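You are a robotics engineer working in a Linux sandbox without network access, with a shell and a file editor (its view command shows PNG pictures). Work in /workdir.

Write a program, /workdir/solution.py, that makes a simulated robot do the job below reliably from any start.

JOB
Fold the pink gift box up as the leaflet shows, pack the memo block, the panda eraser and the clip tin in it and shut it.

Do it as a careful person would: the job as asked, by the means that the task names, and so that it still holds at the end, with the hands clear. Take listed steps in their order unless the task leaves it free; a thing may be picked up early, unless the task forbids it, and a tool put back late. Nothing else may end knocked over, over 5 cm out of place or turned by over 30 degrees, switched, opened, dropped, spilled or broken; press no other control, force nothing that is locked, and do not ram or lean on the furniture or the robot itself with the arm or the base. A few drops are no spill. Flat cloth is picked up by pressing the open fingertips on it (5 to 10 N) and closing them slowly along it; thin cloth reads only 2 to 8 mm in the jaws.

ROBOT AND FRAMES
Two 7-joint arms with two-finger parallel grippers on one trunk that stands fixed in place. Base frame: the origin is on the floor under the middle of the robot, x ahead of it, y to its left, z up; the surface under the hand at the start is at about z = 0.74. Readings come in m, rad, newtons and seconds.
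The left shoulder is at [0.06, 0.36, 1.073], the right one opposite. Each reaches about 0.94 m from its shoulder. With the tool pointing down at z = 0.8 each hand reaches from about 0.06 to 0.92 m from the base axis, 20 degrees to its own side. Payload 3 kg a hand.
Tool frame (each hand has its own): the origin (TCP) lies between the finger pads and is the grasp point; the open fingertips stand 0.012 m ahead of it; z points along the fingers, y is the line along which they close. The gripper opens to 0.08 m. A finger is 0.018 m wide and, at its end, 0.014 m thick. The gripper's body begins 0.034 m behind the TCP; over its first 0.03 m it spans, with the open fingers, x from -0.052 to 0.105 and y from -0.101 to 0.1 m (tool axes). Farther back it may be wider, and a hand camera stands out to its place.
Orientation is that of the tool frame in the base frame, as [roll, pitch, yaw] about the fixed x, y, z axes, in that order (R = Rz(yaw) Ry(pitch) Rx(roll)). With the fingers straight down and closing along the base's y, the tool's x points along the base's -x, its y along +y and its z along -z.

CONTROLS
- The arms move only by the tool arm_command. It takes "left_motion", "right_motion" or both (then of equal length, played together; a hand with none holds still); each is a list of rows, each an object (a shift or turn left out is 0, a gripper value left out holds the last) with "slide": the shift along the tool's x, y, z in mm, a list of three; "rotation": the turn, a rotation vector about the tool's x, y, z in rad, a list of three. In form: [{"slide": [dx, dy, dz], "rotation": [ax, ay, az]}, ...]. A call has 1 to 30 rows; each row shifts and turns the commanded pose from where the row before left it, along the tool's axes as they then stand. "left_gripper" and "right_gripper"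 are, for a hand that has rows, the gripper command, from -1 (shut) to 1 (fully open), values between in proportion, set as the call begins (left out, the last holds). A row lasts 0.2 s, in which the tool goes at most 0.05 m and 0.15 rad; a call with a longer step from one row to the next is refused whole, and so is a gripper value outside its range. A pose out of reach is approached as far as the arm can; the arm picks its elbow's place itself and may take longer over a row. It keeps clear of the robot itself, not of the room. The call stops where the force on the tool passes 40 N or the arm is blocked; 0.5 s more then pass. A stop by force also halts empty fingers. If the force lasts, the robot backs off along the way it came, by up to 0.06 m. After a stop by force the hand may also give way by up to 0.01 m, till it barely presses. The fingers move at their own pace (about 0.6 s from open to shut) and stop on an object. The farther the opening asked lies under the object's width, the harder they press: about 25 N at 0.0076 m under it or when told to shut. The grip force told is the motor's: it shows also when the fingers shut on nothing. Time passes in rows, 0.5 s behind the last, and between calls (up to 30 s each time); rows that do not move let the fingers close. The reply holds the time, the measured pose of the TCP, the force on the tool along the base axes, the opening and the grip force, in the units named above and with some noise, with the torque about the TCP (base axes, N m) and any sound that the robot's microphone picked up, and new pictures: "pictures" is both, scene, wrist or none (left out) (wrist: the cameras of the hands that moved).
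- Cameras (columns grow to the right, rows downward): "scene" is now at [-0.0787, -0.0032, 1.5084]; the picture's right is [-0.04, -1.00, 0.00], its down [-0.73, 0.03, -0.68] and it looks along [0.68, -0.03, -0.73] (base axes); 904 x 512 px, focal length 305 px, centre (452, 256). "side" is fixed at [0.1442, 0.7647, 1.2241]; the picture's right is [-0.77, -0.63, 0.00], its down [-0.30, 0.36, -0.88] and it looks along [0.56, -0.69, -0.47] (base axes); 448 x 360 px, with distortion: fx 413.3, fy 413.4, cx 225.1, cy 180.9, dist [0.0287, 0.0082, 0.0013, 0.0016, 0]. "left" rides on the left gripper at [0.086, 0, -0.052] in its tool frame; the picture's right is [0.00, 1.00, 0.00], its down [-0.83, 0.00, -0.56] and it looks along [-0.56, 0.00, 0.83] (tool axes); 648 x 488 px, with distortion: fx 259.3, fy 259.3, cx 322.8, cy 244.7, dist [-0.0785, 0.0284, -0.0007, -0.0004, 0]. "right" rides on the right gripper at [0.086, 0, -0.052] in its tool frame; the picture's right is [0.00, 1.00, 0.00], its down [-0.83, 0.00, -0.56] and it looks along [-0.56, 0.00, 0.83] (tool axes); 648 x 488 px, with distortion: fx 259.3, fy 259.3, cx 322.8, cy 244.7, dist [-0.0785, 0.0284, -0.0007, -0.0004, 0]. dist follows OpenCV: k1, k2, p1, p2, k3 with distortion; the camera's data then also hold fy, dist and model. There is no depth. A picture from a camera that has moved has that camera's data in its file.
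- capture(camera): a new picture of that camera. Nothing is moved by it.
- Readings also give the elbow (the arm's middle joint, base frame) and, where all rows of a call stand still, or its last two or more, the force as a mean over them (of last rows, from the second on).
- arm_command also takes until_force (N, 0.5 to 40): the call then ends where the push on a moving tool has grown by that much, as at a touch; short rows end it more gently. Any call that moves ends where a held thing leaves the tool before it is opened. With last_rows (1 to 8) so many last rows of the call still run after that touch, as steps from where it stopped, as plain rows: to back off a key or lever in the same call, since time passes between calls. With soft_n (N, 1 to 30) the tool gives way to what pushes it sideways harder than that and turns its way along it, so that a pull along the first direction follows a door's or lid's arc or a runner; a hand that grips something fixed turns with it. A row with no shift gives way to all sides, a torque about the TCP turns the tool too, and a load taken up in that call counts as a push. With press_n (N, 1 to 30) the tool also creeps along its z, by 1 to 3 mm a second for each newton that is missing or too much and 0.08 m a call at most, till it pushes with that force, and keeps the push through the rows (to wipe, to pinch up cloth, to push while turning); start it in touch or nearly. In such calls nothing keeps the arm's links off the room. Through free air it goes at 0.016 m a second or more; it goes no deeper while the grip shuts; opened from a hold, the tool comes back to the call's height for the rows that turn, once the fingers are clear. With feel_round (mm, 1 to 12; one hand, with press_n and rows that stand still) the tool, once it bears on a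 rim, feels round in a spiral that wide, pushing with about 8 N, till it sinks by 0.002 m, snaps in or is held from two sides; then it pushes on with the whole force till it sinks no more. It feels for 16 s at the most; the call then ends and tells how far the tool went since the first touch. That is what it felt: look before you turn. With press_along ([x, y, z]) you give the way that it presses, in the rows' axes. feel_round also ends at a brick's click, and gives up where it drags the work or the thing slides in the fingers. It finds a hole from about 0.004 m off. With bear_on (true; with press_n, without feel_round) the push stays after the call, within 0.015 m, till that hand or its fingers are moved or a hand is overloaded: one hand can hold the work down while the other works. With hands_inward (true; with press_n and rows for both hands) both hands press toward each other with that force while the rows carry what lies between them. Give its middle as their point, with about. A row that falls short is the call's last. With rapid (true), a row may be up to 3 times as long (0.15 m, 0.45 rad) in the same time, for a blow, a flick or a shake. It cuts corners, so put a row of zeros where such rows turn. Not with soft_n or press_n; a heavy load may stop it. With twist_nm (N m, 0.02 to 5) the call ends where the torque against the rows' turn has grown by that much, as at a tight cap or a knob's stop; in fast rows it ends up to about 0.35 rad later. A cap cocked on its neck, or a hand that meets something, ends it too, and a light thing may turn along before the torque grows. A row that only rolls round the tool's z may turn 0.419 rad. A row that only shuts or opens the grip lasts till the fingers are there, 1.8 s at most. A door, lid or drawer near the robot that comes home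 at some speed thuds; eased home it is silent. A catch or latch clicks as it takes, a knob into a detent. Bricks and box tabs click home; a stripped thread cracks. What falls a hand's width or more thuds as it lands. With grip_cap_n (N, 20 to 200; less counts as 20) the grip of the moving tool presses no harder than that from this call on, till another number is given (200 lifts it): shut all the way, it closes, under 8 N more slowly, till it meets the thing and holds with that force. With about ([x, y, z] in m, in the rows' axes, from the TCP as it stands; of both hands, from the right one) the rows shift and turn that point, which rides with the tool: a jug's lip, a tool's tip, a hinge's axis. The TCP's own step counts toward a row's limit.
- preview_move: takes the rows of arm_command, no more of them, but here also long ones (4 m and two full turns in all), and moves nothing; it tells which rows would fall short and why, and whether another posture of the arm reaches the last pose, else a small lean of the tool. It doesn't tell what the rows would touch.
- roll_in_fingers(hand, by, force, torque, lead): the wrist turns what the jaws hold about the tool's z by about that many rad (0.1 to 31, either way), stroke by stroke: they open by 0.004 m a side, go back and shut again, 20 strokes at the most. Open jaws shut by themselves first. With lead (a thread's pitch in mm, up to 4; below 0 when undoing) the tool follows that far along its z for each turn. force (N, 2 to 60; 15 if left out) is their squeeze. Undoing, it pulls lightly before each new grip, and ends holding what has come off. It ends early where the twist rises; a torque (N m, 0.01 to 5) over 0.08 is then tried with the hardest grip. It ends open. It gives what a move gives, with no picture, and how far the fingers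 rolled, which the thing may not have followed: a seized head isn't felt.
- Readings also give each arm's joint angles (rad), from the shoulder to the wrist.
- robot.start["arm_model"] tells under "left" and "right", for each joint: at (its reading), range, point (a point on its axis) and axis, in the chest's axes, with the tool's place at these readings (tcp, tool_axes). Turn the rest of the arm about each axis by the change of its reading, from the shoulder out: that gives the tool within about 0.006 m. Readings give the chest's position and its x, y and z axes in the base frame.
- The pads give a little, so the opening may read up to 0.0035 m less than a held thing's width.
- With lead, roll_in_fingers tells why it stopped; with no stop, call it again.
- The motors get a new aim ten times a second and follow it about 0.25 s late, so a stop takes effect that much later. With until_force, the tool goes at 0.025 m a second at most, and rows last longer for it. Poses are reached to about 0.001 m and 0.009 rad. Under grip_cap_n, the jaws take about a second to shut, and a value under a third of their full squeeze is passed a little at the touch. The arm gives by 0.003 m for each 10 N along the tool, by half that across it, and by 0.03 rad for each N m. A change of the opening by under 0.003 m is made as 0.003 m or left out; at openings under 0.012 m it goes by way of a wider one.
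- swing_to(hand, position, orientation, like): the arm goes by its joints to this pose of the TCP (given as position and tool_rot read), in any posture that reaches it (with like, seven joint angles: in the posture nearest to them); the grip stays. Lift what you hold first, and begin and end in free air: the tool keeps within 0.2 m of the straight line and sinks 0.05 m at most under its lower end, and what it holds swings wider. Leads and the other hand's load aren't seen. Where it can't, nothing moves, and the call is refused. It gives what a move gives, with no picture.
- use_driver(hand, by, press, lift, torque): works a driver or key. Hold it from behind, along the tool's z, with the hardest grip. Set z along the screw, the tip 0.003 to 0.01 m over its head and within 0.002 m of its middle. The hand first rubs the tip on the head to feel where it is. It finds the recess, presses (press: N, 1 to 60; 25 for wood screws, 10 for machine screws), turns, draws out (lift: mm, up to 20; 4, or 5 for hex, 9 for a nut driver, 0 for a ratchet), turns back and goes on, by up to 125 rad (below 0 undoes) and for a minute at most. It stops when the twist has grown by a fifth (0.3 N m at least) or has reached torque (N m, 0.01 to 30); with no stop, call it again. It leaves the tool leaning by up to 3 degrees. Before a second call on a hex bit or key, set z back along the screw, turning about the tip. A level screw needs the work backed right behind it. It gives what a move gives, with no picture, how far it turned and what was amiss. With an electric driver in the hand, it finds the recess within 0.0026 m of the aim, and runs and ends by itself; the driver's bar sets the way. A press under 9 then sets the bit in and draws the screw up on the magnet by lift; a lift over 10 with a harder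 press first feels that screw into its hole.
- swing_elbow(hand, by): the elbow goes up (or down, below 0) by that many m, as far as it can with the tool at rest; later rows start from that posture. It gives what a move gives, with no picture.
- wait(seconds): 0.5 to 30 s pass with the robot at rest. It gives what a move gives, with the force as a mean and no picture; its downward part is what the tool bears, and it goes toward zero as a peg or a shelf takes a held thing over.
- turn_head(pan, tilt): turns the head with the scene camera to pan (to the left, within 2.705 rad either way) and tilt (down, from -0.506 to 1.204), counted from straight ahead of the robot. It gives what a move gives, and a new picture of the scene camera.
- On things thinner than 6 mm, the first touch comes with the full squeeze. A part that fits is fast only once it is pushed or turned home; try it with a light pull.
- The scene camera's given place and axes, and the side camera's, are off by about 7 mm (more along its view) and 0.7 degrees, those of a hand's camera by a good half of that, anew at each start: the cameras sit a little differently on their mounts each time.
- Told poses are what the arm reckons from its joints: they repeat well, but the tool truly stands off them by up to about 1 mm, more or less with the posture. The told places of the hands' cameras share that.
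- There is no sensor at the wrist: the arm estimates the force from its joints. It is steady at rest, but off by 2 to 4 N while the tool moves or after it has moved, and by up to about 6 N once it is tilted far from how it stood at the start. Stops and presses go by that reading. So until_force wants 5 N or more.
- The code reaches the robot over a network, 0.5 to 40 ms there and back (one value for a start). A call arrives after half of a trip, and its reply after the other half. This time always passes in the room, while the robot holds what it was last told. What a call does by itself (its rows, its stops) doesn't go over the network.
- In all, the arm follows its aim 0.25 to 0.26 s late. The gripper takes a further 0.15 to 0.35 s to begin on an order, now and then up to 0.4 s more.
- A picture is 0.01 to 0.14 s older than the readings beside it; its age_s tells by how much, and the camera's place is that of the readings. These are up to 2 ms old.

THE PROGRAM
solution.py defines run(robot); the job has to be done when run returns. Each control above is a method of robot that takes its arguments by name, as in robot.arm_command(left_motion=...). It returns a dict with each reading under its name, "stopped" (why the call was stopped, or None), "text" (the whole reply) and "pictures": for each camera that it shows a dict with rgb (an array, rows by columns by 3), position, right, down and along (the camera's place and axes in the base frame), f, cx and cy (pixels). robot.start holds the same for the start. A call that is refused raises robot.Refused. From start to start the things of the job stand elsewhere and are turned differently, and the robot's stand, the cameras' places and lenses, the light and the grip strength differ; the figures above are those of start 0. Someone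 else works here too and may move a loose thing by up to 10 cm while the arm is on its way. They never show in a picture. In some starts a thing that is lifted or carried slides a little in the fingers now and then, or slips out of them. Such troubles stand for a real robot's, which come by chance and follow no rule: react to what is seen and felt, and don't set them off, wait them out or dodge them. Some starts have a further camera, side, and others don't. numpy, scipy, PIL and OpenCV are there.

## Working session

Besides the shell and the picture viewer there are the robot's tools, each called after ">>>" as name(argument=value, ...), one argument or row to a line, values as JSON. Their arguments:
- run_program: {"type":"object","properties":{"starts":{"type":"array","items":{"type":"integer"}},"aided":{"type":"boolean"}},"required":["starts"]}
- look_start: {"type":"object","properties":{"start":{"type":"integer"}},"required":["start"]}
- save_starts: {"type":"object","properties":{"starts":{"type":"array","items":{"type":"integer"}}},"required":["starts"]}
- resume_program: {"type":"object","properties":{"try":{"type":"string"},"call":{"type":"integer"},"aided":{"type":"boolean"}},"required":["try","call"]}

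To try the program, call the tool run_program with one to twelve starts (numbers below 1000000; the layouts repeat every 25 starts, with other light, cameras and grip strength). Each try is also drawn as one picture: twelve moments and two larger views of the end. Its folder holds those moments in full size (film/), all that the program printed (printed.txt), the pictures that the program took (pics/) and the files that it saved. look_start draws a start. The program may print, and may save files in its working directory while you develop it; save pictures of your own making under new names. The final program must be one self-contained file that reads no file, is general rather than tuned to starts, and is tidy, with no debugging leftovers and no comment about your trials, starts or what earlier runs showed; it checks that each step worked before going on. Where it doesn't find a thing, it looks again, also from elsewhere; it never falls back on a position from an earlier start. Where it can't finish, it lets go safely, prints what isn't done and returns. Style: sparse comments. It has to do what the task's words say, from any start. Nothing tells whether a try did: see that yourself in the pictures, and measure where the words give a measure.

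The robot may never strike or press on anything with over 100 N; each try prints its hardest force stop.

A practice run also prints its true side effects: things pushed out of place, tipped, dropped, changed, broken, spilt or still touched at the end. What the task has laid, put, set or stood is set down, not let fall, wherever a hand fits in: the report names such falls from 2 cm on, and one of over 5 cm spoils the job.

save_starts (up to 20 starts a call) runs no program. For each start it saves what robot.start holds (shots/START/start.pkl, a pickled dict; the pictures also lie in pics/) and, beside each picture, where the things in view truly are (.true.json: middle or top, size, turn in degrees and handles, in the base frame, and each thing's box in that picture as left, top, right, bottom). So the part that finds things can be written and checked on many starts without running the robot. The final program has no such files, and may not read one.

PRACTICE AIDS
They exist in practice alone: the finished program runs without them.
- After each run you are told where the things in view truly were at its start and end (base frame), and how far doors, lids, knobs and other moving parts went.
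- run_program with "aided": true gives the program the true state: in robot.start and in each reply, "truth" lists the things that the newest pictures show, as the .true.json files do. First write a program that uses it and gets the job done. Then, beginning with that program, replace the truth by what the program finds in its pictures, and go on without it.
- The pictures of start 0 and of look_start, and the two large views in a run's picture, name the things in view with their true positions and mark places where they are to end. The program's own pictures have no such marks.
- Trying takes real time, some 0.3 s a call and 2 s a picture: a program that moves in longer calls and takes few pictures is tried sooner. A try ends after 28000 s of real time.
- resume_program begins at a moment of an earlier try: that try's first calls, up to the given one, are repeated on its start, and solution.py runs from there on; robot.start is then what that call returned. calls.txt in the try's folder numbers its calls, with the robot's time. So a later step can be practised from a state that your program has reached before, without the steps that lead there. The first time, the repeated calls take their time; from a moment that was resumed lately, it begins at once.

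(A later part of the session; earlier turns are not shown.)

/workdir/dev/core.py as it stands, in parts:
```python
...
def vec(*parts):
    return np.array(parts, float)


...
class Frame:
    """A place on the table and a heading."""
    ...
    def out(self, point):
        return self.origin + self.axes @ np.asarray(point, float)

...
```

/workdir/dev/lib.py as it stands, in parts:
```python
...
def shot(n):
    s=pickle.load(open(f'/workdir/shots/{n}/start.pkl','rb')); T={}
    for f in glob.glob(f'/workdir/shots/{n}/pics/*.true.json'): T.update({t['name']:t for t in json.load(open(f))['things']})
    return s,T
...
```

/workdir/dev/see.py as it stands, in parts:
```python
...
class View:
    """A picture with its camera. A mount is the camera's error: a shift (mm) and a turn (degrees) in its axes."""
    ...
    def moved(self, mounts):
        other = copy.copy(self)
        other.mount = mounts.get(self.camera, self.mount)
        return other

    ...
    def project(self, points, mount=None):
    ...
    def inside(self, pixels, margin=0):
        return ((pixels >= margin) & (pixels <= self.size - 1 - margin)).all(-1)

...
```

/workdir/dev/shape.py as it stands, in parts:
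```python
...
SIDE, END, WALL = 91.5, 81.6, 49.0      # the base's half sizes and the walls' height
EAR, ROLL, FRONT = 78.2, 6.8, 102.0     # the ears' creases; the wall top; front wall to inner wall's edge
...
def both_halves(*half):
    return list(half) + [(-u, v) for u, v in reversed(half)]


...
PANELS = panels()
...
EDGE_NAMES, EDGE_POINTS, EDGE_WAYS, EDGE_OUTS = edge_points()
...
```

```bash
cd /workdir; cat dev/shape.py dev/see.py
```

```text
# The blank, in the box's frame: u away from the robot, v toward the lid, origin under the base's middle.
SIDE, END, WALL = 91.5, 81.6, 49.0      # the base's half sizes and the walls' height
EAR, ROLL, FRONT = 78.2, 6.8, 102.0     # the ears' creases; the wall top; front wall to inner wall's edge
LID, FLAP, WING, LID_SIDE = 153.0, 40.4, 38.0, 87.0
TABLE = 740.0
U, V = vec(1, 0, 0), vec(0, 1, 0)
SIDES = {1: "far", -1: "near"}
ENDS = {1: "back", -1: "front"}


def both_halves(*half):
    return list(half) + [(-u, v) for u, v in reversed(half)]


def panels():
    """Each panel's parent, a point of its crease, the way out from the crease, and its outline."""
    rim, top = END + WALL, END + WALL + LID
    found = {
        "base": (None, None, None, both_halves((SIDE, -END), (SIDE, END))),
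        "front": ("base", -END * V, -V, both_halves((SIDE, -rim), (SIDE, -END))),
        "top": ("front", -rim * V, -V, both_halves((88, -rim - ROLL), (88, -rim))),
        "inner": ("top", -(rim + ROLL) * V, -V, both_halves((84, -END - FRONT), (84, -rim - ROLL))),
        "back": ("base", END * V, V, both_halves((SIDE, END), (SIDE, rim))),
        "lid": ("back", rim * V, V, both_halves((LID_SIDE, rim), (LID_SIDE, top))),
        "flap": ("lid", top * V, V, both_halves((80, top), (68, top + FLAP))),
    }
    for s, side in SIDES.items():
        found[side] = ("base", s * SIDE * U, s * U,
                       [(s * u, v) for u, v in ((SIDE, -EAR), (SIDE + WALL, -EAR), (SIDE + WALL, EAR), (SIDE, EAR))])
        found[side + " wing"] = ("lid", s * LID_SIDE * U, s * U, [(s * u, v) for u, v in (
            (87, 139), (100, 145), (112, 157), (121, 171), (125, 183), (125, 267), (87, 281))])
        for e, end in ENDS.items():
            found[f"{side} {end} ear"] = (side, e * EAR * V, e * V, [(s * u, e * v) for u, v in (
                (94, EAR), (140, EAR), (138, 126), (130, 135), (94, 135))])
    return found


PANELS = panels()


def folded(angles):
    """Each panel's rotation and shift in the box's frame."""
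    places = {"base": (np.eye(3), np.zeros(3))}
    for name, (parent, point, out, _) in PANELS.items():
        if parent:
            pivot = point + UP * CARD / 2
            rot = turn(np.cross(out, UP), angles.get(name, 0))
            places[name] = places[parent][0] @ rot, places[parent][0] @ (pivot - rot @ pivot) + places[parent][1]
    return places


def edge_points(spacing=5.0):
    """Points along every panel's edges, with the way along the edge and out of the panel."""
    names, points, along, outward = [], [], [], []
    for name, (_, _, _, outline) in PANELS.items():
        corners = np.c_[vec(*outline), np.zeros(len(outline))]
        for start, end in zip(corners, np.roll(corners, -1, 0)):
            length = np.linalg.norm(end - start)
            way = (end - start) / length
            out = np.cross(way, UP) * np.sign(np.cross(way, UP) @ (start - corners.mean(0)))
            for s in np.arange(length % spacing / 2 + spacing / 2, length - 2, spacing):
                names.append(name), points.append(start + way * s), along.append(way), outward.append(out)
    return np.array(names), np.array(points), np.array(along), np.array(outward)


EDGE_NAMES, EDGE_POINTS, EDGE_WAYS, EDGE_OUTS = edge_points()


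def placed(box, angles, names, points):
    """Points of the flat blank, folded and put in the room."""
    out = np.empty_like(points)
    for name, (rot, shift) in folded(angles).items():
        own = names == name
        out[own] = points[own] @ rot.T + shift
    return box.origin + out @ box.axes.T


def sample(image, pixels):
    flat = pixels.reshape(-1, 2)
    return map_coordinates(image, [flat[:, 1], flat[:, 0]], order=1, mode="nearest").reshape(pixels.shape[:-1])


class View:
    """A picture with its camera. A mount is the camera's error: a shift (mm) and a turn (degrees) in its axes."""

    def __init__(self, camera, picture, mount):
        self.camera, self.picture, self.mount = camera, picture, mount
        self.rgb = cv2.GaussianBlur(picture["rgb"].astype(np.float32), (0, 0), 0.7) + 4
        self.size = vec(*self.rgb.shape[1::-1])
        red, green, blue = np.moveaxis(self.rgb, 2, 0)
        grey = (green > np.median(green)) & (red < 1.25 * green) & (blue > 0.7 * green)
        self.white = np.median(self.rgb[grey] / green[grey, None], axis=0) if grey.any() else np.ones(3)
        self.redness = red / self.white[0] - green
        self.pink = np.log(red / self.white[0] / green) > 0.15

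    def moved(self, mounts):
        other = copy.copy(self)
        other.mount = mounts.get(self.camera, self.mount)
        return other

    def pose(self, mount=None):
        mount = self.mount if mount is None else mount
        axes = np.array([self.picture[key] for key in ("right", "down", "along")], float).T
        return 1000 * vec(*self.picture["position"]) + axes @ mount[:3], axes @ turn(mount[3:], 1)

    def project(self, points, mount=None):
        position, axes = self.pose(mount)
        local = (points - position) @ axes
        x, y = np.clip(local[..., :2] / np.maximum(local[..., 2:], 1), -3, 3).T
        k1, k2, p1, p2, k3 = self.picture.get("dist", np.zeros(5))
        r2 = x * x + y * y
        radial = 1 + r2 * (k1 + r2 * (k2 + r2 * k3))
        x, y = (x * radial + 2 * p1 * x * y + p2 * (r2 + 2 * x * x), y * radial + p1 * (r2 + 2 * y * y) + 2 * p2 * x * y)
        f = self.picture["f"]
        return np.array([f * x + self.picture["cx"] - 0.5, self.picture.get("fy", f) * y + self.picture["cy"] - 0.5]).T

    def inside(self, pixels, margin=0):
        return ((pixels >= margin) & (pixels <= self.size - 1 - margin)).all(-1)

    def plan(self, image, xs, ys, z):
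        """The image laid out on a level plane (rows along x), and where the camera sees that plane."""
        grid = np.stack([*np.meshgrid(xs, ys, indexing="ij"), np.full((len(xs), len(ys)), z)], -1)
        pixels = self.project(grid).astype(np.float32)
        flat = cv2.remap(image.astype(np.float32), pixels[..., 0], pixels[..., 1], cv2.INTER_LINEAR)
        return flat, self.inside(pixels)

    def silhouette(self, box, angles):
        mask = np.zeros(self.pink.shape, np.uint8)
        for name, (rot, shift) in folded(angles).items():
            outline = vec(*PANELS[name][3])
            rim = np.vstack([np.linspace(a, b, 5) for a, b in zip(outline, np.roll(outline, -1, 0))])
            faces = np.vstack([np.c_[rim, np.full(len(rim), z)] for z in (0, CARD)])
            pixels = self.project(box.origin + (faces @ rot.T + shift) @ box.axes.T)
            cv2.fillConvexPoly(mask, cv2.convexHull(np.round(8 * pixels).astype(np.int32)), 1, shift=3)
        return mask

    def outline(self, box, angles, reach):
        """Pairs points on the model's silhouette with the nearest edge from pink to not pink."""
        def seen(points):
            return self.project(placed(box, angles, EDGE_NAMES, points))

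        low, high = seen(EDGE_POINTS), seen(EDGE_POINTS + CARD * UP)
        normal = (seen(EDGE_POINTS + EDGE_WAYS) - low) @ vec((0, 1), (-1, 0))
        normal /= np.linalg.norm(normal, axis=1, keepdims=True) + 1e-9
        normal *= np.sign(np.sum(normal * (low - seen(EDGE_POINTS - 5 * EDGE_OUTS)), 1, keepdims=True))
        upper = np.sum(normal * (high - low), 1) > 0
        points, pixels = EDGE_POINTS + CARD * UP * upper[:, None], np.where(upper[:, None], high, low)
        mask = self.silhouette(box, angles)
        free = np.all([sample(mask, pixels + normal * k) == 0 for k in (2.5, 4, 6)], 0)
        keep = np.flatnonzero(free & (sample(mask, pixels - normal * 3) > 0) & self.inside(pixels, 6))
        steps = np.arange(-reach - 3, reach + 3.1, 0.5)
        lines = pixels[keep, None] + normal[keep, None] * steps[:, None]
        redness, pink = sample(self.redness, lines), sample(self.pink.astype(np.float32), lines)
        fall = redness[:, 4:-8] - redness[:, 8:-4]
        fall = fall * (pink[:, :-12] > 0.5) * (pink[:, 12:] < 0.5)
        best = np.argmax(fall * (1 - 0.4 * np.abs(steps[6:-6]) / reach), 1)
        near = np.abs(np.arange(fall.shape[1]) - best[:, None]) <= 3
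        weight = np.maximum(fall - 0.5 * fall[np.arange(len(best)), best][:, None], 0) * near
        offset = (weight * steps[6:-6]).sum(1) / (weight.sum(1) + 1e-9)
        found = fall.max(1, initial=0) > 6
        use = keep[found]
        return EDGE_NAMES[use], points[use], normal[use], pixels[use] + normal[use] * offset[found, None], len(keep)


class Fit:
    """The box's place, and the angles and mounts left free, that lay its outline on the pictures."""

    def __init__(self, views, box, angles, loose=None, calibrate=(), reaches=(14, 8, 4, 3)):
        loose = loose or {}
        mounts = {view.camera: view.mount for view in views if view.camera in calibrate}
        start = np.r_[box.origin[:2], box.yaw, [angles.get(name, 0) for name in loose], *mounts.values()]
        spread = np.r_[60, 60, 20, list(loose.values()), [4, 4, 4, 0.5, 0.5, 0.5] * len(mounts)]

        def unpack(x):
            own = x[3 + len(loose):].reshape(-1, 6)
            return Frame(x[0], x[1], TABLE, x[2]), {**angles, **dict(zip(loose, x[3:]))}, dict(zip(mounts, own))

        def misses(x):
            frame, bends, own = unpack(x)
            return np.concatenate([
                np.sum(normal * (view.project(placed(frame, bends, names, points), own.get(view.camera)) - goal), 1)
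                for view, (names, points, normal, goal, _) in zip(views, pairs)])

        x = start.copy()
        for reach in reaches:
            self.box, self.angles, self.mounts = unpack(x)
            pairs = [view.moved(self.mounts).outline(self.box, self.angles, reach) for view in views]
            miss = misses(x)
            slopes = np.array([(misses(x + 0.05 * e) - miss) / 0.05 for e in np.eye(len(x))]).T
            change = np.zeros(len(x))
            for scale in (reach / 2, reach / 3, reach / 4, reach / 5):
                weight = 1 / (1 + ((miss + slopes @ change) / scale) ** 2) ** 2
                stiffness = slopes.T * weight @ slopes + np.diag(spread ** -2.0)
                change = np.linalg.solve(stiffness, (start - x) / spread ** 2 - slopes.T * weight @ miss)
            x += change
        self.box, self.angles, self.mounts = unpack(x)
        self.pairs, self.miss = pairs, misses(x)
        self.doubt = np.sqrt(np.diag(np.linalg.inv(stiffness)))
        self.matched = np.sum(np.abs(self.miss) < 1.5)
        self.share = self.matched / max(1, sum(pair[4] for pair in pairs))


def search_blank(views):
    """The flat blank's rough place, from the pink that the views show on the table."""
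    cell, half = 5.0, 76
    xs, ys = np.arange(0, 1250, cell), np.arange(-750, 950, cell)
    plans = [view.plan(view.pink, xs, ys, TABLE + CARD) for view in views]
    pink = np.max([flat * seen for flat, seen in plans], 0)
    evidence = ((2 * pink - 1) * np.any([seen for _, seen in plans], 0)).astype(np.float32)
    best = (0, None)
    for yaw in range(-75, 76, 3):
        mask = np.zeros((2 * half + 1, 2 * half + 1), np.uint8)
        for *_, outline in PANELS.values():
            cv2.fillConvexPoly(mask, np.round((vec(*outline) @ rz(yaw)[:2, :2].T)[:, ::-1] / cell + half).astype(np.int32), 1)
        pattern = 2 * mask.astype(np.float32) - cv2.dilate(mask, np.ones((11, 11), np.uint8))
        _, score, _, (j, i) = cv2.minMaxLoc(cv2.matchTemplate(evidence, pattern / np.abs(pattern).sum(), cv2.TM_CCORR))
        best = max(best, (score, Frame(xs[i + half], ys[j + half], TABLE, yaw)), key=lambda found: found[0])
    return best
```

```bash
cd /workdir; cat dev/fold.py dev/dbg.py dev/p_full.py dev/p.py
```

```text
class Folder:
    def __init__(self, arms):
        self.arms = arms
        self.box = None

    def go(self, hand, *poses, **options):
        return self.arms.move(hand, self.box, poses, **options)

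    def where(self, hand):
        return self.box.into(self.arms.pose(hand)[0])

    def aimed(self, hand):
        point, rot = self.arms.aim[hand]
        return self.box.into(point), self.box.axes.T @ rot

    def above(self, hand, height):
        point, axes = self.aimed(hand)
        return vec(point[0], point[1], max(height, point[2])), axes

    def visit(self, hand, point, axes, height=110, **options):
        """Goes up, over and down to a pose."""
        self.arms.let_up(hand)
        self.go(hand, self.above(hand, height), (vec(point[0], point[1], height), axes), (point, axes), **options)
        if np.linalg.norm(self.where(hand) - point) > 2.5:
            self.arms.settle(hand)
            self.go(hand, (point, axes))

    def hold(self, hand, u, v, axes, newtons=26, opening=80):
        self.visit(hand, vec(u, v, TIP + CARD + 9), axes, opening=opening)
        self.go(hand, (vec(u, v, TIP - 3), axes), step=4, until_force=6)
        self.arms.bear_on(hand, newtons)

    def pusher(self, hinge, out, axes):
        """The pose for a fingertip whose leading lower edge is so far out from a crease and so high."""
        k = int(abs(axes[:, 1] @ out) > abs(axes[:, 0] @ out))
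        corner = -np.sign(axes[:, k] @ out) * FINGER[k] * axes[:, k] + TIP * axes[:, 2]
        corner = corner + np.sign(-axes[2, 1 - k]) * FINGER[1 - k] * axes[:, 1 - k] * (abs(axes[2, 1 - k]) > 0.02)
        return lambda reach, height: (hinge + out * reach + UP * height - corner, axes)

    def pry(self, hand, hinge, out, length, axes, angle=50, preload=5, purchase=0):
        """Lifts a flat panel by its edge, far enough that it stays off the table."""
        tip = self.pusher(hinge, out, axes)
        self.visit(hand, *tip(length + 7, 7), opening=0)
        self.go(hand, tip(length + 7, -6), step=3, until_force=6)
        low = self.where(hand)[2] - tip(0, 0)[0][2]
        self.arms.settle(hand)
        self.go(hand, tip(length + 7, low + 0.5))
        self.go(hand, tip(length - 12, low + 0.5), step=2, until_force=6)
        edge = (self.where(hand) - tip(0, 0)[0]) @ out
        print('edge at %.1f low %.1f' % (edge, low))
        shift = edge - length - preload
        self.go(hand, tip(edge + 2, low + 0.5), tip(edge + 2, low - 1), tip(edge - preload, low - 1), step=4)
        for part in np.array_split(np.linspace(0, angle, 13)[1:], 3):
            self.go(hand, *[tip(length * cosd(a) + shift, low + max(0, length * sind(a) - purchase)) for a in part], step=0.09 * length)
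        self.arms.wait(1)
        self.go(hand, tip(length + 8, 0.55 * length), step=8)

    def bend(self, hand, hinge, out, length, axes, angle, dwell):
        tip = self.pusher(hinge, out, axes)
        below = 9

        def on(a):
            if a <= 90:
                return tip(length * cosd(a) + 1.5 * sind(a) - 3, 1.5 - 1.5 * cosd(a) + length * sind(a) - below)
            radius = length - below
            return tip(radius * cosd(a) + 1.5 * sind(a) - 3, 1.5 - 1.5 * cosd(a) + radius * sind(a))

        self.visit(hand, *tip(length + 6, on(18)[0][2] - tip(0, 0)[0][2]), opening=0)
        for part in np.array_split(np.linspace(18, angle, 18), 2):
            self.go(hand, *[on(a) for a in part], step=7)
        self.arms.wait(dwell)
        self.go(hand, on((angle + 95) / 2), on(95), tip(22, length - below), step=15)

    def tuck_ear(self, hand, side, end, axes):
        """Ploughs an ear round with one finger while the other backs the side wall."""
        def at(inward, along, opening):
            return vec(side * (SIDE - inward + opening / 2), end * (EAR + along + FINGER[0]), 30 + TIP), axes

        wide = 34
        self.visit(hand, *at(-32, 36, wide), opening=wide)
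        self.go(hand, at(-14, 36, wide), at(4, 32, wide), at(16, 20, wide), step=7)
        self.go(hand, at(22, 4, wide), at(22, -20, wide), step=7)
        self.go(hand, at(18, -38, 20), step=4, opening=20)
        self.arms.wait(5)
        self.go(hand, at(22, -20, wide), at(22, 12, wide), step=10, opening=wide)

    def roll_front(self):
        hand, axes, wide = "right", ALONG, 48

        def at(v, z, opening=wide):
            return vec(0, v - FINGER[1] - opening / 2, z + TIP), axes

        self.visit(hand, *at(-END - FRONT - 5, 20), opening=wide)
        self.go(hand, at(-END - FRONT + 30, 20), step=3, until_force=5)
        edge = -END - (self.where(hand)[1] + FINGER[1] + wide / 2)
        print('edge', edge)
        start = 20
        for part in np.array_split(np.linspace(start, 92, 15), 3):
            self.go(hand, *[at(-END - 100 * cosd(a) + (100 * cosd(start) - edge) * (92 - a) / 72 + 2,
                               20 + 100 * (sind(a) - sind(start))) for a in part], step=9)

        def on(a, s):
            return (-END + ROLL * sind(a / 2) + s * sind(a) - 1.5 * cosd(a),
                    WALL + 1.5 + ROLL * cosd(a / 2) + s * cosd(a) + 1.5 * sind(a))

        self.go(hand, at(*on(20, 31)), at(*on(35, 33)), at(*on(50, 36)), step=6)
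        self.go(hand, at(*on(65, 39)), at(*on(78, 42)), step=6)
        self.arms.wait(2)
        self.go(hand, at(-70, 85), at(-105, 102), at(-125, 106), step=12)

        def rim(wall, top):
            return (-END - WALL * cosd(wall) - 53 * cosd(wall + top), 1.5 + WALL * sind(wall) + 53 * sind(wall + top))

        def under(wall, top, lead, opening):
            v, z = rim(wall, top)
            return at(v + lead, z, opening)

        self.go(hand, at(rim(54, 33)[0] + 13, 106, 0), opening=0)
        self.go(hand, *[under(*p, 13, 0) for p in ((54, 33), (55, 45), (57, 60))], step=4)
        self.go(hand, *[under(*p, 13, 0) for p in ((59, 75), (60, 90))], step=4)
        self.go(hand, *[under(*p, 13, 0) for p in ((60, 100), (60, 110))], step=4)
        self.arms.wait(4)
        self.arms.snap('right')
        self.go(hand, *[under(*p, 13, 0) for p in ((58, 90), (56, 70))], at(-75, 104, 0), step=8)

        def face(wall, top, length):
            a = wall + top
            return at(-END - WALL * cosd(wall) - length * cosd(a) - 1.5 * sind(a),
                      1.5 + WALL * sind(wall) + length * sind(a) - 1.5 * cosd(a))

        self.go(hand, at(-110, 102), at(-110, 80), opening=wide)
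        self.go(hand, *[face(*p) for p in ((50, 58, 43), (58, 67, 45), (67, 75, 46))], step=4)
        self.go(hand, *[face(*p) for p in ((75, 83, 48), (82, 90, 50))], step=4)
        self.go(hand, at(-32, 51), step=3)
        self.go(hand, at(-31, 43), step=3)
        self.arms.snap('right')
        self.go(hand, at(-31, 37, 40), step=3, opening=40)
        self.go(hand, at(-34, 24, 36), step=3, opening=36)
        self.go(hand, at(-39, 12, 31), at(-39, 6, 31), step=3, opening=31)
        self.arms.snap('right')
        self.go(hand, (vec(0, -73, 6 + TIP), axes), step=2, opening=0)
        self.go(hand, (vec(0, -73, 6 + TIP), axes), step=2, opening=0)
        for tilt, half in ((5, 9), (10, 8), (15, 6), (20, 5)):
            self.go(hand, (vec(0, -END - 1.5, 8) + rx(tilt) @ vec(0, half, TIP), rx(tilt) @ axes), step=1)
            self.arms.wait(0.5)
        self.arms.snap('right')
        self.go(hand, (vec(0, -EAR, 7 + TIP), axes), step=1)
        self.arms.wait(1)
        self.arms.snap('right')
        self.go(hand, (vec(0, -70, 8 + TIP), axes), step=2, opening=80)
        self.go(hand, self.above(hand, 110))

    def shift(self, goal):
        hand = "right"
        grasp = (vec(0, -EAR, 28 + TIP), ALONG)
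        self.visit(hand, *grasp, opening=30)
        self.arms.grip(hand, 0)
        self.box = goal
        self.go(hand, grasp, step=12)
        self.arms.grip(hand, 30)
        self.go(hand, self.above(hand, 110))

    def on_lid(self, wall, lid, length):
        """The left fingertip on the lid's outer face; late in the arc it rolls onto its rear edge."""
        a = wall + lid
        tilt = min(50, 195 - a)
        axes = rx(-tilt) @ ACROSS["left"]
        rolled = a > 180 - tilt
        length -= 2 * FINGER[0] * rolled
        point = vec(0, END + WALL * cosd(wall) + length * cosd(a) + 1.5 * sind(a),
                    1.5 + WALL * sind(wall) + length * sind(a) - 1.5 * cosd(a))
        return point - TIP * axes[:, 2] - (1 if rolled else -1) * FINGER[0] * axes[:, 0], axes

    def raise_back(self):
        hand, radius = "left", 208
        tip = self.pusher(vec(0, END, 0), V, ALONG)
        self.visit(hand, *tip(radius + 28, 18), opening=0)
        for part in np.array_split(np.linspace(5, 108, 20), 5):
            self.go(hand, *[tip(radius * cosd(a), radius * sind(a)) for a in part], step=20)
        self.arms.wait(4)
        self.arms.snap('side')
        self.go(hand, *[tip(radius * cosd(a), radius * sind(a)) for a in (95, 80, 65, 50)], tip(200, 170), step=25)

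    def on_flap(self, lid, flap, length):
        """The right fingertips on the flap's outer face, so far from its crease."""
        a = 90 + lid + flap
        axes = rx(45) @ ACROSS["right"]
        point = vec(0, END - LID * sind(lid) + length * cosd(a) + 1.5 * sind(a),
                    1.5 + WALL + LID * cosd(lid) + length * sind(a) - 1.5 * cosd(a))
        return point - TIP * axes[:, 2] - (1 if a < 225 else -1) * FINGER[0] * axes[:, 0], axes

    def swing_lid(self):
        hand = "left"
        self.go(hand, self.on_lid(25, 0, 215), self.on_lid(25, 0, 130))
        self.go(hand, *[self.on_lid(a, 0, 128 + a / 30) for a in (45, 60, 75, 90)], step=15)
        self.go(hand, *[self.on_lid(90, l, 131 + l / 25) for l in (10, 20, 30, 38)], step=10)
        self.go("right", (vec(0, -130, 70), rx(35) @ ACROSS["right"]), (vec(0, -170, 110), rx(45) @ ACROSS["right"]), opening=40)
        self.go(hand, *[self.on_lid(90, l, 133) for l in (48, 58, 65, 73)], step=6)

    def astride(self, lid):
        """One left finger on the lid, the other behind the back wall."""
        axes = rx(lid - 98) @ ALONG
        length = 79 * axes[1, 1] / sind(lid) - 2
        point = vec(0, END - length * sind(lid) + 1.5 * cosd(lid), 1.5 + WALL + length * cosd(lid) + 1.5 * sind(lid))
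        return point + 40 * axes[:, 1] - TIP * axes[:, 2], axes

    def tuck(self):
        axes = rx(35) @ ACROSS["right"]

        def on_top(lid, length, lift=0):
            point = vec(0, END - length * sind(lid), 3 + WALL + length * cosd(lid) + lift)
            return point - TIP * axes[:, 2] - FINGER[0] * axes[:, 0], axes

        self.go("right", on_top(72, 175, 35), on_top(72, 143, 25))
        self.go("right", on_top(73, 143), step=8)
        self.go("left", self.above("left", 150))
        self.box = Frame(*self.box.out(vec(0, 9, 0)), self.box.yaw)
        point, rot = self.astride(70)
        self.go("left", (point + vec(0, 30, 70), rot), (point + vec(0, 5, 15), rot), opening=80)
        self.go("left", (point, rot), step=6)
        self.arms.snap('side')
        self.go("right", on_top(72, 152, 25), on_top(72, 200, 25), self.on_flap(70, 20, 42), self.on_flap(70, 35, 36))
        for part in ((55, 62, 70), (78, 86), (94, 99), (103,)):
            self.go("right", *[self.on_flap(71, f, 30 if f < 64 else 26) for f in part], step=4)
        self.arms.snap('side', 'right')
        for l in (73, 75, 77, 79):
            self.go("right", self.on_flap(l, 102, 24 - (l - 71) / 2), step=4)
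            self.go("left", self.astride(l), step=4)
        self.arms.snap('side', 'right')
        self.go("right", self.on_flap(79, 60, 22), (vec(0, -170, 110), rx(45) @ ACROSS["right"]), step=15)
        for part in ((82, 85), (88, 90), (92,), (94,)):
            self.go("left", *[self.astride(l) for l in part], step=4)
        self.arms.wait(3)
        self.arms.snap('side')
        point, rot = self.astride(90)
        for dz in (5, 15, 100):
            self.go("left", (point + vec(0, 4, dz), rot), step=10)
        self.arms.wait(3)
        self.arms.wait(10)

np.set_printoptions(precision=1,suppress=True,linewidth=200)
import time as _t
class Dbg(Arms):
    T={}; frame=Frame(0,0,740,0); quiet=False; hard=0; seen=set(); n=0
    def upd(s,r):
        s.now={t['name'].replace('pink gift box ',''):t for t in r.get('truth') or []}
        s.T.update(s.now)
    last={}
    def changed(s,n,v):
        if abs(s.last.get(n,0)-v)<0.7: return False
        s.last[n]=v; return True
    def angles(s):
        return ' '.join(''.join(w[0] for w in n.split())+'=%.0f'%t['now'] for n,t in s.now.items() if 'now' in t and s.changed(n,t['now']))
    def call(s,**a):
        r=super().call(**a); s.upd(r); s.n+=1
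        if 'passed its limit' in r['text']:
            s.hard+=1
            if s.hard>2: raise SystemExit('hard stops')
        extra=[l for l in r['text'].split('\n') if not l.startswith(('time','chest','head pan','stops so')) and 'joints allow' not in l and 'still pressing' not in l and 'mean force' not in l and l.split(':')[0] not in s.robot.start]
        extra=' '.join(extra)
        if 'as much as was asked' in extra: extra='TOUCH'
        elif extra in s.seen: extra=extra[:25]
        s.seen.add(extra)
        F=s.frame; b=s.now.get('pink gift box')
        for h in HANDS:
            if h+'_motion' in a:
                q,Q=s.pose(h); p,R=s.aim[h]; e=F.axes.T@(q-p); ea=np.degrees(Rotation.from_matrix(R.T@Q).magnitude())
                print(s.n,h[0],F.into(q).round(1),'e%s'%e if abs(e).max()>1.5 else '','ea%.0f'%ea if ea>1.5 else '','F',(F.axes.T@s.force(h)).round().astype(int),'w%.0f'%s.opening(h)+('/%.0fN'%r[h+'_gripper_force'] if r[h+'_gripper_force']>2 else ''),'|o%.0f'%np.linalg.norm(s.force(HANDS[h=='left'])),b and F.into(vec(*b['centre'])*1000).round().astype(int),b and '%.0f'%(b['yaw']-F.yaw),b and b['tilt'] or '',s.angles(),extra[:260])
        return r
    def wait(s,seconds):
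        super().wait(seconds); s.upd(s.reply); print('  wait',s.angles())
    def snap(s,*cams):
        for c in cams: s.upd(s.robot.capture(camera=c))
        print('  snap',s.angles())
    def true_frame(s):
        K={'pink gift box':(0,0),'right side':(91.5,0),'left side':(-91.5,0),'front wall':(0,-81.6),'back wall':(0,81.6)}
        g=lambda n:abs(s.now[n]['now'])<1 if n in s.now else False
        if g('back wall'): K['lid']=(0,130.6)
        if g('back wall') and g('lid'): K['lid flap']=(0,283.6)
        if g('front wall'): K['wall top']=(0,-130.5)
        P=[(K[n],(t.get('pivot') or t['centre'])[:2]) for n,t in s.now.items() if n in K]
        a=np.array([p[0] for p in P],float); b=1000*np.array([p[1] for p in P])
        a0,b0=a.mean(0),b.mean(0); za=(a-a0)@[1,1j]; zb=(b-b0)@[1,1j]; yaw=np.degrees(np.angle((zb*za.conj()).sum()))
        o=b0-rz(yaw)[:2,:2]@a0; s.frame=Frame(*o,740,yaw); print('frame',o,'%.1f'%yaw,len(P),'t=%.0f'%s.reply['time'])
        return s.frame

EDGE={(591,111): 438, (642,247): 502, (497,73): 350, (714,175): 534}
def run(robot):
    a=Dbg(robot); a.upd(robot.start); f=Folder(a)
    f.box=a.true_frame()
    edge=min(EDGE.items(),key=lambda k:np.linalg.norm(f.box.origin[:2]-k[0]))[1]
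    t=a.T['blue present tray']; left=t['centre'][1]*1000+135*abs(sind(t['yaw']))+60*abs(cosd(t['yaw']))
    L=ACROSS['left']; R=ACROSS['right']
    goal=Frame(np.clip(560,edge+62,edge+150),max(180,left+222),740,0); print('goal',goal.origin)
    for i,(dz,step) in enumerate(((7,4),(9,6),(7,4))):
        f.visit('left',vec(0,50,24),L,opening=80)
        f.go('left',(vec(0,50,5),L),step=4,until_force=6)
        z=f.where('left')[2]-dz
        f.go('left',(vec(0,50,z),L))
        yaw=f.box.yaw; o=f.box.origin; n=int(max(np.linalg.norm(goal.origin-o),abs(yaw)*1.5)/step)+1
        f.box=goal; a.frame=goal
        f.go('left',*[(goal.into(o)*(1-s)+rz(yaw*(1-s))@vec(0,50,z),rz(yaw*(1-s))@L) for s in np.linspace(0,1,n+1)[1:]])
        f.go('left',(vec(0,50,60),L))
        f.box=a.true_frame()
        if np.linalg.norm(goal.origin-f.box.origin)<10 and abs(f.box.yaw)<4: break
    f.go('left',(vec(100,100,120),L))
    f.hold('right',10,-66,rx(18)@R)
    for s in (1,-1):
        f.pry('left',vec(s*SIDE,55,0),s*U,WALL,L)
    f.hold('right',10,-160,R)
    f.box=a.true_frame()
    for s in (-1,1):
        f.bend('left',vec(s*SIDE,0,0),s*U,WALL,L,154,6)
    f.box=a.true_frame()
    for s in (1,-1):
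        f.tuck_ear('left',s,1,L)
    f.hold('left',10,170,L)
    f.box=a.true_frame()
    for s in (1,-1):
        f.tuck_ear('right',s,-1,rx(12)@R)
    f.visit('right',vec(0,-210,110),ALONG)
    f.hold('left',0,45,rx(-12)@ALONG,opening=0)
    f.box=a.true_frame()
    f.pry('right',vec(0,-END,0),-V,FRONT,ALONG,52)
    f.hold('left',10,190,L)
    f.box=a.true_frame()
    f.roll_front()
    f.go('left',f.above('left',110))
    a.snap('right','side')


def run(robot):
    a=Dbg(robot); a.upd(robot.start); f=Folder(a); a.bearing.add('right')
    f.box=a.true_frame()
    f.swing_lid()
    a.snap('right'); f.box=a.true_frame()
    f.tuck()
    a.snap('side')
```

```bash
cd /workdir; cat dev/lib.py dev/t1.py dev/m.py; ls shots/0 shots/0/pics; python3 -c "
import json;d=json.load(open('shots/0/pics/000_left.true.json'))
for t in (d if isinstance(d,list) else d.get('things',d)): print(t)" | cut -c1-330
```

```text
import pickle,json,glob,time
for f in ('core','shape','see'): exec(open(f'/workdir/dev/{f}.py').read())
np.set_printoptions(precision=2,suppress=True,linewidth=200)
def shot(n):
    s=pickle.load(open(f'/workdir/shots/{n}/start.pkl','rb')); T={}
    for f in glob.glob(f'/workdir/shots/{n}/pics/*.true.json'): T.update({t['name']:t for t in json.load(open(f))['things']})
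    return s,T
def draw(view,fit,k=0,sc=1):
    im=cv2.resize(view.picture['rgb'][...,::-1].copy(),None,fx=sc,fy=sc,interpolation=cv2.INTER_CUBIC)
    v=view.moved(fit.mounts); m=v.silhouette(fit.box,fit.angles)
    cs,_=cv2.findContours(cv2.resize(m,None,fx=sc,fy=sc,interpolation=cv2.INTER_NEAREST),cv2.RETR_LIST,cv2.CHAIN_APPROX_NONE); cv2.drawContours(im,cs,-1,(255,0,0),1)
    o=sum(len(p[0]) for p in fit.pairs[:k])
    for g,e in zip(fit.pairs[k][3],fit.miss[o:]): cv2.circle(im,tuple(np.round((g+.5)*sc-.5).astype(int).tolist()),1,(0,255,0) if abs(e)<1.5 else (0,0,255),-1)
    return cv2.rotate(im,cv2.ROTATE_180)
exec(open('/workdir/dev/lib.py').read())
acc=0;cnt=0; res={}
for n in range(25):
    s,T=shot(n); t0=time.time()
    V_={c:View(c,p,np.zeros(6)) for c,p in s['pictures'].items()}
    score,box=search_blank([V_[c] for c in('scene','left','right')]); t1=time.time()
    f=Fit([V_['left']],box,{},calibrate=('left',)); b=T['pink gift box']; c=np.array(b['centre'])*1000
    print(n,'%.2f'%score,(box.origin-c)[:2],box.yaw-b['yaw'],'|',(f.box.origin-c)[:2],'%.1f'%(f.box.yaw-b['yaw']),f.mounts['left'],f.matched,'%.2f rms %.2f'%(f.share,np.sqrt(np.mean(np.minimum(f.miss**2,2)))),'%.1fs %.1fs'%(t1-t0,time.time()-t1))
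    v=V_['left'].moved(f.mounts)
    us,vs=np.arange(-150,150,.5),np.arange(-195,335,.5)
    g=np.stack([*np.meshgrid(us,vs,indexing='ij'),np.full((len(us),len(vs)),2.)],-1)
    px=v.project(f.box.origin+g@f.box.axes.T).astype(np.float32); ins=v.inside(px)[...,None]
    acc=acc+cv2.remap(v.picture['rgb'].astype(np.float32),px[...,0],px[...,1],cv2.INTER_CUBIC)*ins; cnt=cnt+ins
im=np.clip(acc/cnt*1.1,0,255).astype(np.uint8)[...,::-1].copy(); im=cv2.resize(im,None,fx=1.5,fy=1.5,interpolation=cv2.INTER_CUBIC)
for *_,o in PANELS.values():
    p=(vec(*o)-(-150,-195))[:,::-1]*3+.25; cv2.polylines(im,[np.round(p*8).astype(np.int32)],True,(255,0,0),1,cv2.LINE_AA,3)
cv2.imwrite('pics/a.png',im)
import sys,glob,cv2,numpy as np
# m.py run cols scale names...
run=glob.glob(f'runs/*{int(sys.argv[1]):03d}_*')[0]; cols=int(sys.argv[2]); sc=float(sys.argv[3])
fs=[]
for p in sys.argv[4:] or ['*']: fs+=sorted(glob.glob(f'{run}/pics/*{p}*.png'))
fs=[f for f in fs if '/000_' not in f]
ims=[]
for f in fs:
    im=cv2.imread(f)
    if 'left' in f or 'right' in f: im=cv2.rotate(im,cv2.ROTATE_180)
    if 'scene' in f: im=im[90:370,260:632]
    im=cv2.resize(im,(int(648*sc),int(488*sc)),interpolation=cv2.INTER_AREA if sc<1 else cv2.INTER_CUBIC)
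    cv2.putText(im,f.split('/')[-1][:-4],(3,14),0,.5,(255,0,0),1); ims.append(im)
while len(ims)%cols: ims.append(ims[0]*0)
cv2.imwrite('pics/a.png',np.vstack([np.hstack(ims[i:i+cols]) for i in range(0,len(ims),cols)]))
shots/0:
pics
start.pkl

shots/0/pics:
000_left.json
000_left.png
000_left.true.json
000_right.json
000_right.png
000_right.true.json
000_scene.json
000_scene.png
000_scene.true.json
000_side.json
000_side.png
000_side.true.json
{'name': 'pink gift box', 'centre': [0.591, 0.111, 0.741], 'size': [0.183, 0.163, 0.003], 'yaw': -13.0, 'tilt': 0, 'foot_top_z': [0.74, 0.743], 'box': [242, 137, 363, 262]}
{'name': 'memo block', 'centre': [0.663, -0.159, 0.753], 'size': [0.05, 0.05, 0.018], 'yaw': 112.0, 'tilt': 0, 'foot_top_z': [0.744, 0.762], 'box': [123, 230, 168, 266]}
{'name': 'pink gift box inside', 'top': [0.591, 0.113, 0.743], 'size': [0.156, 0.126], 'yaw': -13.0}
{'name': 'panda eraser', 'centre': [0.587, -0.185, 0.752], 'size': [0.05, 0.028, 0.017], 'yaw': 103.0, 'tilt': 0, 'foot_top_z': [0.744, 0.761], 'box': [93, 198, 133, 222]}
{'name': 'clip tin', 'centre': [0.746, -0.131, 0.753], 'size': [0.049, 0.049, 0.018], 'yaw': 109.0, 'tilt': 0, 'foot_top_z': [0.744, 0.762], 'box': [161, 271, 190, 296]}
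{'name': 'pink gift box left side', 'centre': [0.478, 0.136, 0.741], 'moves': 'turns', 'axis': [0.22, 0.98, 0.0], 'pivot': [0.502, 0.131, 0.741], 'now': 0.0, 'shut_open': [90.0, 0.0], 'box': [250, 100, 372, 163]}
{'name': 'pink gift box left back ear', 'centre': [0.501, 0.239, 0.741], 'handles': [[0.515, 0.258, 0.741]], 'moves': 'turns', 'axis': [0.98, -0.22, 0.0], 'pivot': [0.494, 0.213, 0.741], 'now': 0.0, 'shut_open': [90.0, 0.0], 'box': [361, 130, 407, 170]}
{'name': 'blue present tray', 'centre': [0.67, -0.157, 0.746], 'size': [0.27, 0.12, 0.012], 'yaw': 19.0, 'tilt': 0, 'foot_top_z': [0.74, 0.752], 'box': [66, 169, 217, 308]}
{'name': 'pink gift box back wall', 'centre': [0.614, 0.215, 0.741], 'moves': 'turns', 'axis': [0.98, -0.22, 0.0], 'pivot': [0.609, 0.191, 0.741], 'now': -0.0, 'shut_open': [90.0, 0.0], 'box': [332, 163, 396, 267]}
{'name': 'pink gift box left front ear', 'centre': [0.454, 0.031, 0.741], 'handles': [[0.459, 0.007, 0.741]], 'moves': 'turns', 'axis': [-0.98, 0.22, 0.0], 'pivot': [0.46, 0.06, 0.741], 'now': -0.0, 'shut_open': [90.0, 0.0], 'box': [206, 95, 254, 137]}
{'name': 'pink gift box front wall', 'centre': [0.568, 0.007, 0.741], 'moves': 'turns', 'axis': [-0.98, 0.22, 0.0], 'pivot': [0.573, 0.031, 0.741], 'now': -0.0, 'shut_open': [90.0, 0.0], 'box': [211, 128, 249, 246]}
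{'name': 'pink gift box left lid wing', 'centre': [0.533, 0.339, 0.741], 'handles': [[0.522, 0.353, 0.741]], 'moves': 'turns', 'axis': [0.22, 0.98, 0.0], 'pivot': [0.551, 0.332, 0.741], 'now': 0.0, 'shut_open': [90.0, 0.0], 'box': [398, 154, 486, 195]}
{'name': 'pink gift box wall top', 'centre': [0.562, -0.02, 0.741], 'moves': 'turns', 'axis': [-0.98, 0.22, 0.0], 'pivot': [0.563, -0.016, 0.741], 'now': -0.0, 'shut_open': [90.0, 0.0], 'box': [207, 132, 215, 239]}
{'name': 'pink gift box inner wall', 'centre': [0.556, -0.047, 0.741], 'handles': [[0.552, -0.062, 0.741]], 'moves': 'turns', 'axis': [-0.98, 0.22, 0.0], 'pivot': [0.561, -0.023, 0.741], 'now': 0.0, 'shut_open': [90.0, 0.0], 'box': [171, 126, 212, 238]}
{'name': 'pink gift box lid', 'centre': [0.636, 0.313, 0.741], 'moves': 'turns', 'axis': [0.98, -0.22, 0.0], 'pivot': [0.619, 0.238, 0.741], 'now': 0.0, 'shut_open': [90.0, 0.0], 'box': [359, 174, 484, 279]}
{'name': 'pink gift box right side', 'centre': [0.704, 0.086, 0.741], 'moves': 'turns', 'axis': [-0.22, -0.98, 0.0], 'pivot': [0.68, 0.091, 0.741], 'now': 0.0, 'shut_open': [90.0, 0.0], 'box': [242, 246, 330, 281]}
```

```bash
cd /workdir; python3 - <<'E'
s=open('dev/shape.py').read()
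s=s.replace("both_halves((84, -END - FRONT), (84, -rim - ROLL))","both_halves((87.5, -END - FRONT), (87.5, -rim - ROLL))")
s=s.replace("(125, 183), (125, 267), (87, 281)","(125.5, 183), (125.5, 264), (87, 278)")
open('dev/shape.py','w').write(s)
E
cat > dev/t2.py <<'E'
exec(open('/workdir/dev/lib.py').read())
res={}; errs=[]; ms=[]
acc=0;cnt=0
for n in range(25):
    s,T=shot(n)
    V_={c:View(c,p,np.zeros(6)) for c,p in s['pictures'].items()}
    b=T['pink gift box']; c=np.array(b['centre'])*1000
    f=Fit([V_['left']],Frame(c[0],c[1],740,b['yaw']),{},calibrate=('left',))
    errs.append([*(f.box.axes.T@(f.box.origin-c))[:2],f.box.yaw-b['yaw']]); ms.append(f.mounts['left'])
    v=V_['left'].moved(f.mounts); names,points,normal,goal,_=f.pairs[0]
    for nm,p,nn,e in zip(names,points,normal,f.miss):
        i=np.flatnonzero((np.abs(EDGE_POINTS[:,:2]-p[:2]).sum(1)<1e-6)&(EDGE_NAMES==nm))[0]
        q=f.box.out(p); k=nn@(v.project((q+f.box.axes@EDGE_OUTS[i])[None])[0]-v.project(q[None])[0])
        res.setdefault((str(nm),tuple(EDGE_OUTS[i][:2].round(2).tolist())),[]).append((-e/k,-e,p[2]))
    us,vs=np.arange(-150,150,.5),np.arange(-195,335,.5)
    g=np.stack([*np.meshgrid(us,vs,indexing='ij'),np.full((len(us),len(vs)),2.)],-1)
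    px=v.project(f.box.origin+g@f.box.axes.T).astype(np.float32); ins=v.inside(px)[...,None]
    acc=acc+cv2.remap(v.picture['rgb'].astype(np.float32),px[...,0],px[...,1],cv2.INTER_CUBIC)*ins; cnt=cnt+ins
for k,r in sorted(res.items()):
    r=np.array(r)
    if len(r)>30: print(k,len(r),'%.1f mm %.2f px  up %.1f'%(*np.median(r[:,:2],0),r[:,2].mean()))
print(np.mean(errs,0),np.std(errs,0),np.mean(ms,0),np.std(ms,0))
im=np.clip(acc/cnt*1.1,0,255).astype(np.uint8)[...,::-1].copy(); im=cv2.resize(im,None,fx=1.5,fy=1.5,interpolation=cv2.INTER_CUBIC)
for *_,o in PANELS.values():
    p=(vec(*o)-(-150,-195))[:,::-1]*3+.25; cv2.polylines(im,[np.round(p*8).astype(np.int32)],True,(255,0,0),1,cv2.LINE_AA,3)
cv2.imwrite('pics/a.png',im)
E
python3 dev/t2.py
```

```text
('far', (1.0, 0.0)) 775 -0.1 mm -0.04 px  up 3.0
('far back ear', (0.0, 1.0)) 142 0.9 mm 0.52 px  up 2.6
('far back ear', (0.75, 0.66)) 50 -2.5 mm -1.17 px  up 3.0
('far back ear', (1.0, 0.04)) 225 -1.0 mm -0.40 px  up 3.0
('far front ear', (-0.0, -1.0)) 160 1.6 mm 0.85 px  up 3.0
('far front ear', (0.75, -0.66)) 46 -1.1 mm -0.41 px  up 3.0
('far front ear', (1.0, -0.04)) 220 -0.3 mm -0.12 px  up 3.0
('far wing', (0.34, 0.94)) 178 -1.0 mm -0.52 px  up 3.0
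('far wing', (0.71, -0.71)) 69 0.6 mm 0.31 px  up 2.9
('far wing', (0.84, -0.54)) 69 0.1 mm 0.03 px  up 3.0
('far wing', (0.94, -0.35)) 47 0.3 mm 0.15 px  up 3.0
('far wing', (1.0, 0.0)) 369 1.1 mm 0.49 px  up 3.0
('flap', (-0.96, 0.28)) 176 1.7 mm 1.30 px  up 1.1
('flap', (0.0, 1.0)) 543 0.1 mm 0.05 px  up 3.0
('flap', (0.96, 0.28)) 154 0.8 mm 0.40 px  up 3.0
('inner', (-1.0, 0.0)) 213 -0.1 mm -0.08 px  up 0.7
('inner', (0.0, -1.0)) 840 0.0 mm 0.01 px  up 3.0
('inner', (1.0, 0.0)) 206 -0.0 mm -0.01 px  up 3.0
('lid', (0.0, 1.0)) 41 0.9 mm 0.60 px  up 3.0
('lid', (1.0, 0.0)) 35 -0.2 mm -0.09 px  up 3.0
('near', (-1.0, -0.0)) 679 -0.0 mm -0.02 px  up 0.8
('near back ear', (-1.0, 0.04)) 180 -0.8 mm -0.69 px  up 0.6
('near back ear', (-0.75, 0.66)) 40 -2.1 mm -1.71 px  up 1.5
('near back ear', (-0.0, 1.0)) 126 2.2 mm 1.76 px  up 2.5
('near front ear', (-1.0, -0.04)) 194 -0.1 mm -0.13 px  up 0.9
('near front ear', (-0.75, -0.66)) 45 -1.9 mm -1.67 px  up 2.9
('near front ear', (0.0, -1.0)) 163 0.3 mm 0.18 px  up 3.0
('near wing', (-1.0, -0.0)) 309 1.3 mm 1.01 px  up 0.5
('near wing', (-0.94, -0.35)) 40 -0.1 mm -0.12 px  up 0.0
('near wing', (-0.84, -0.54)) 63 -0.4 mm -0.30 px  up 0.0
('near wing', (-0.71, -0.71)) 66 0.1 mm 0.07 px  up 0.1
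('near wing', (-0.34, 0.94)) 165 -0.2 mm -0.18 px  up 3.0
[ 1.75 -6.24  0.44] [3.76 3.09 0.41] [ 0.03 -0.91  1.32 -0.26 -0.51 -0.35] [0.01 2.75 4.06 0.33 0.23 0.16]
```

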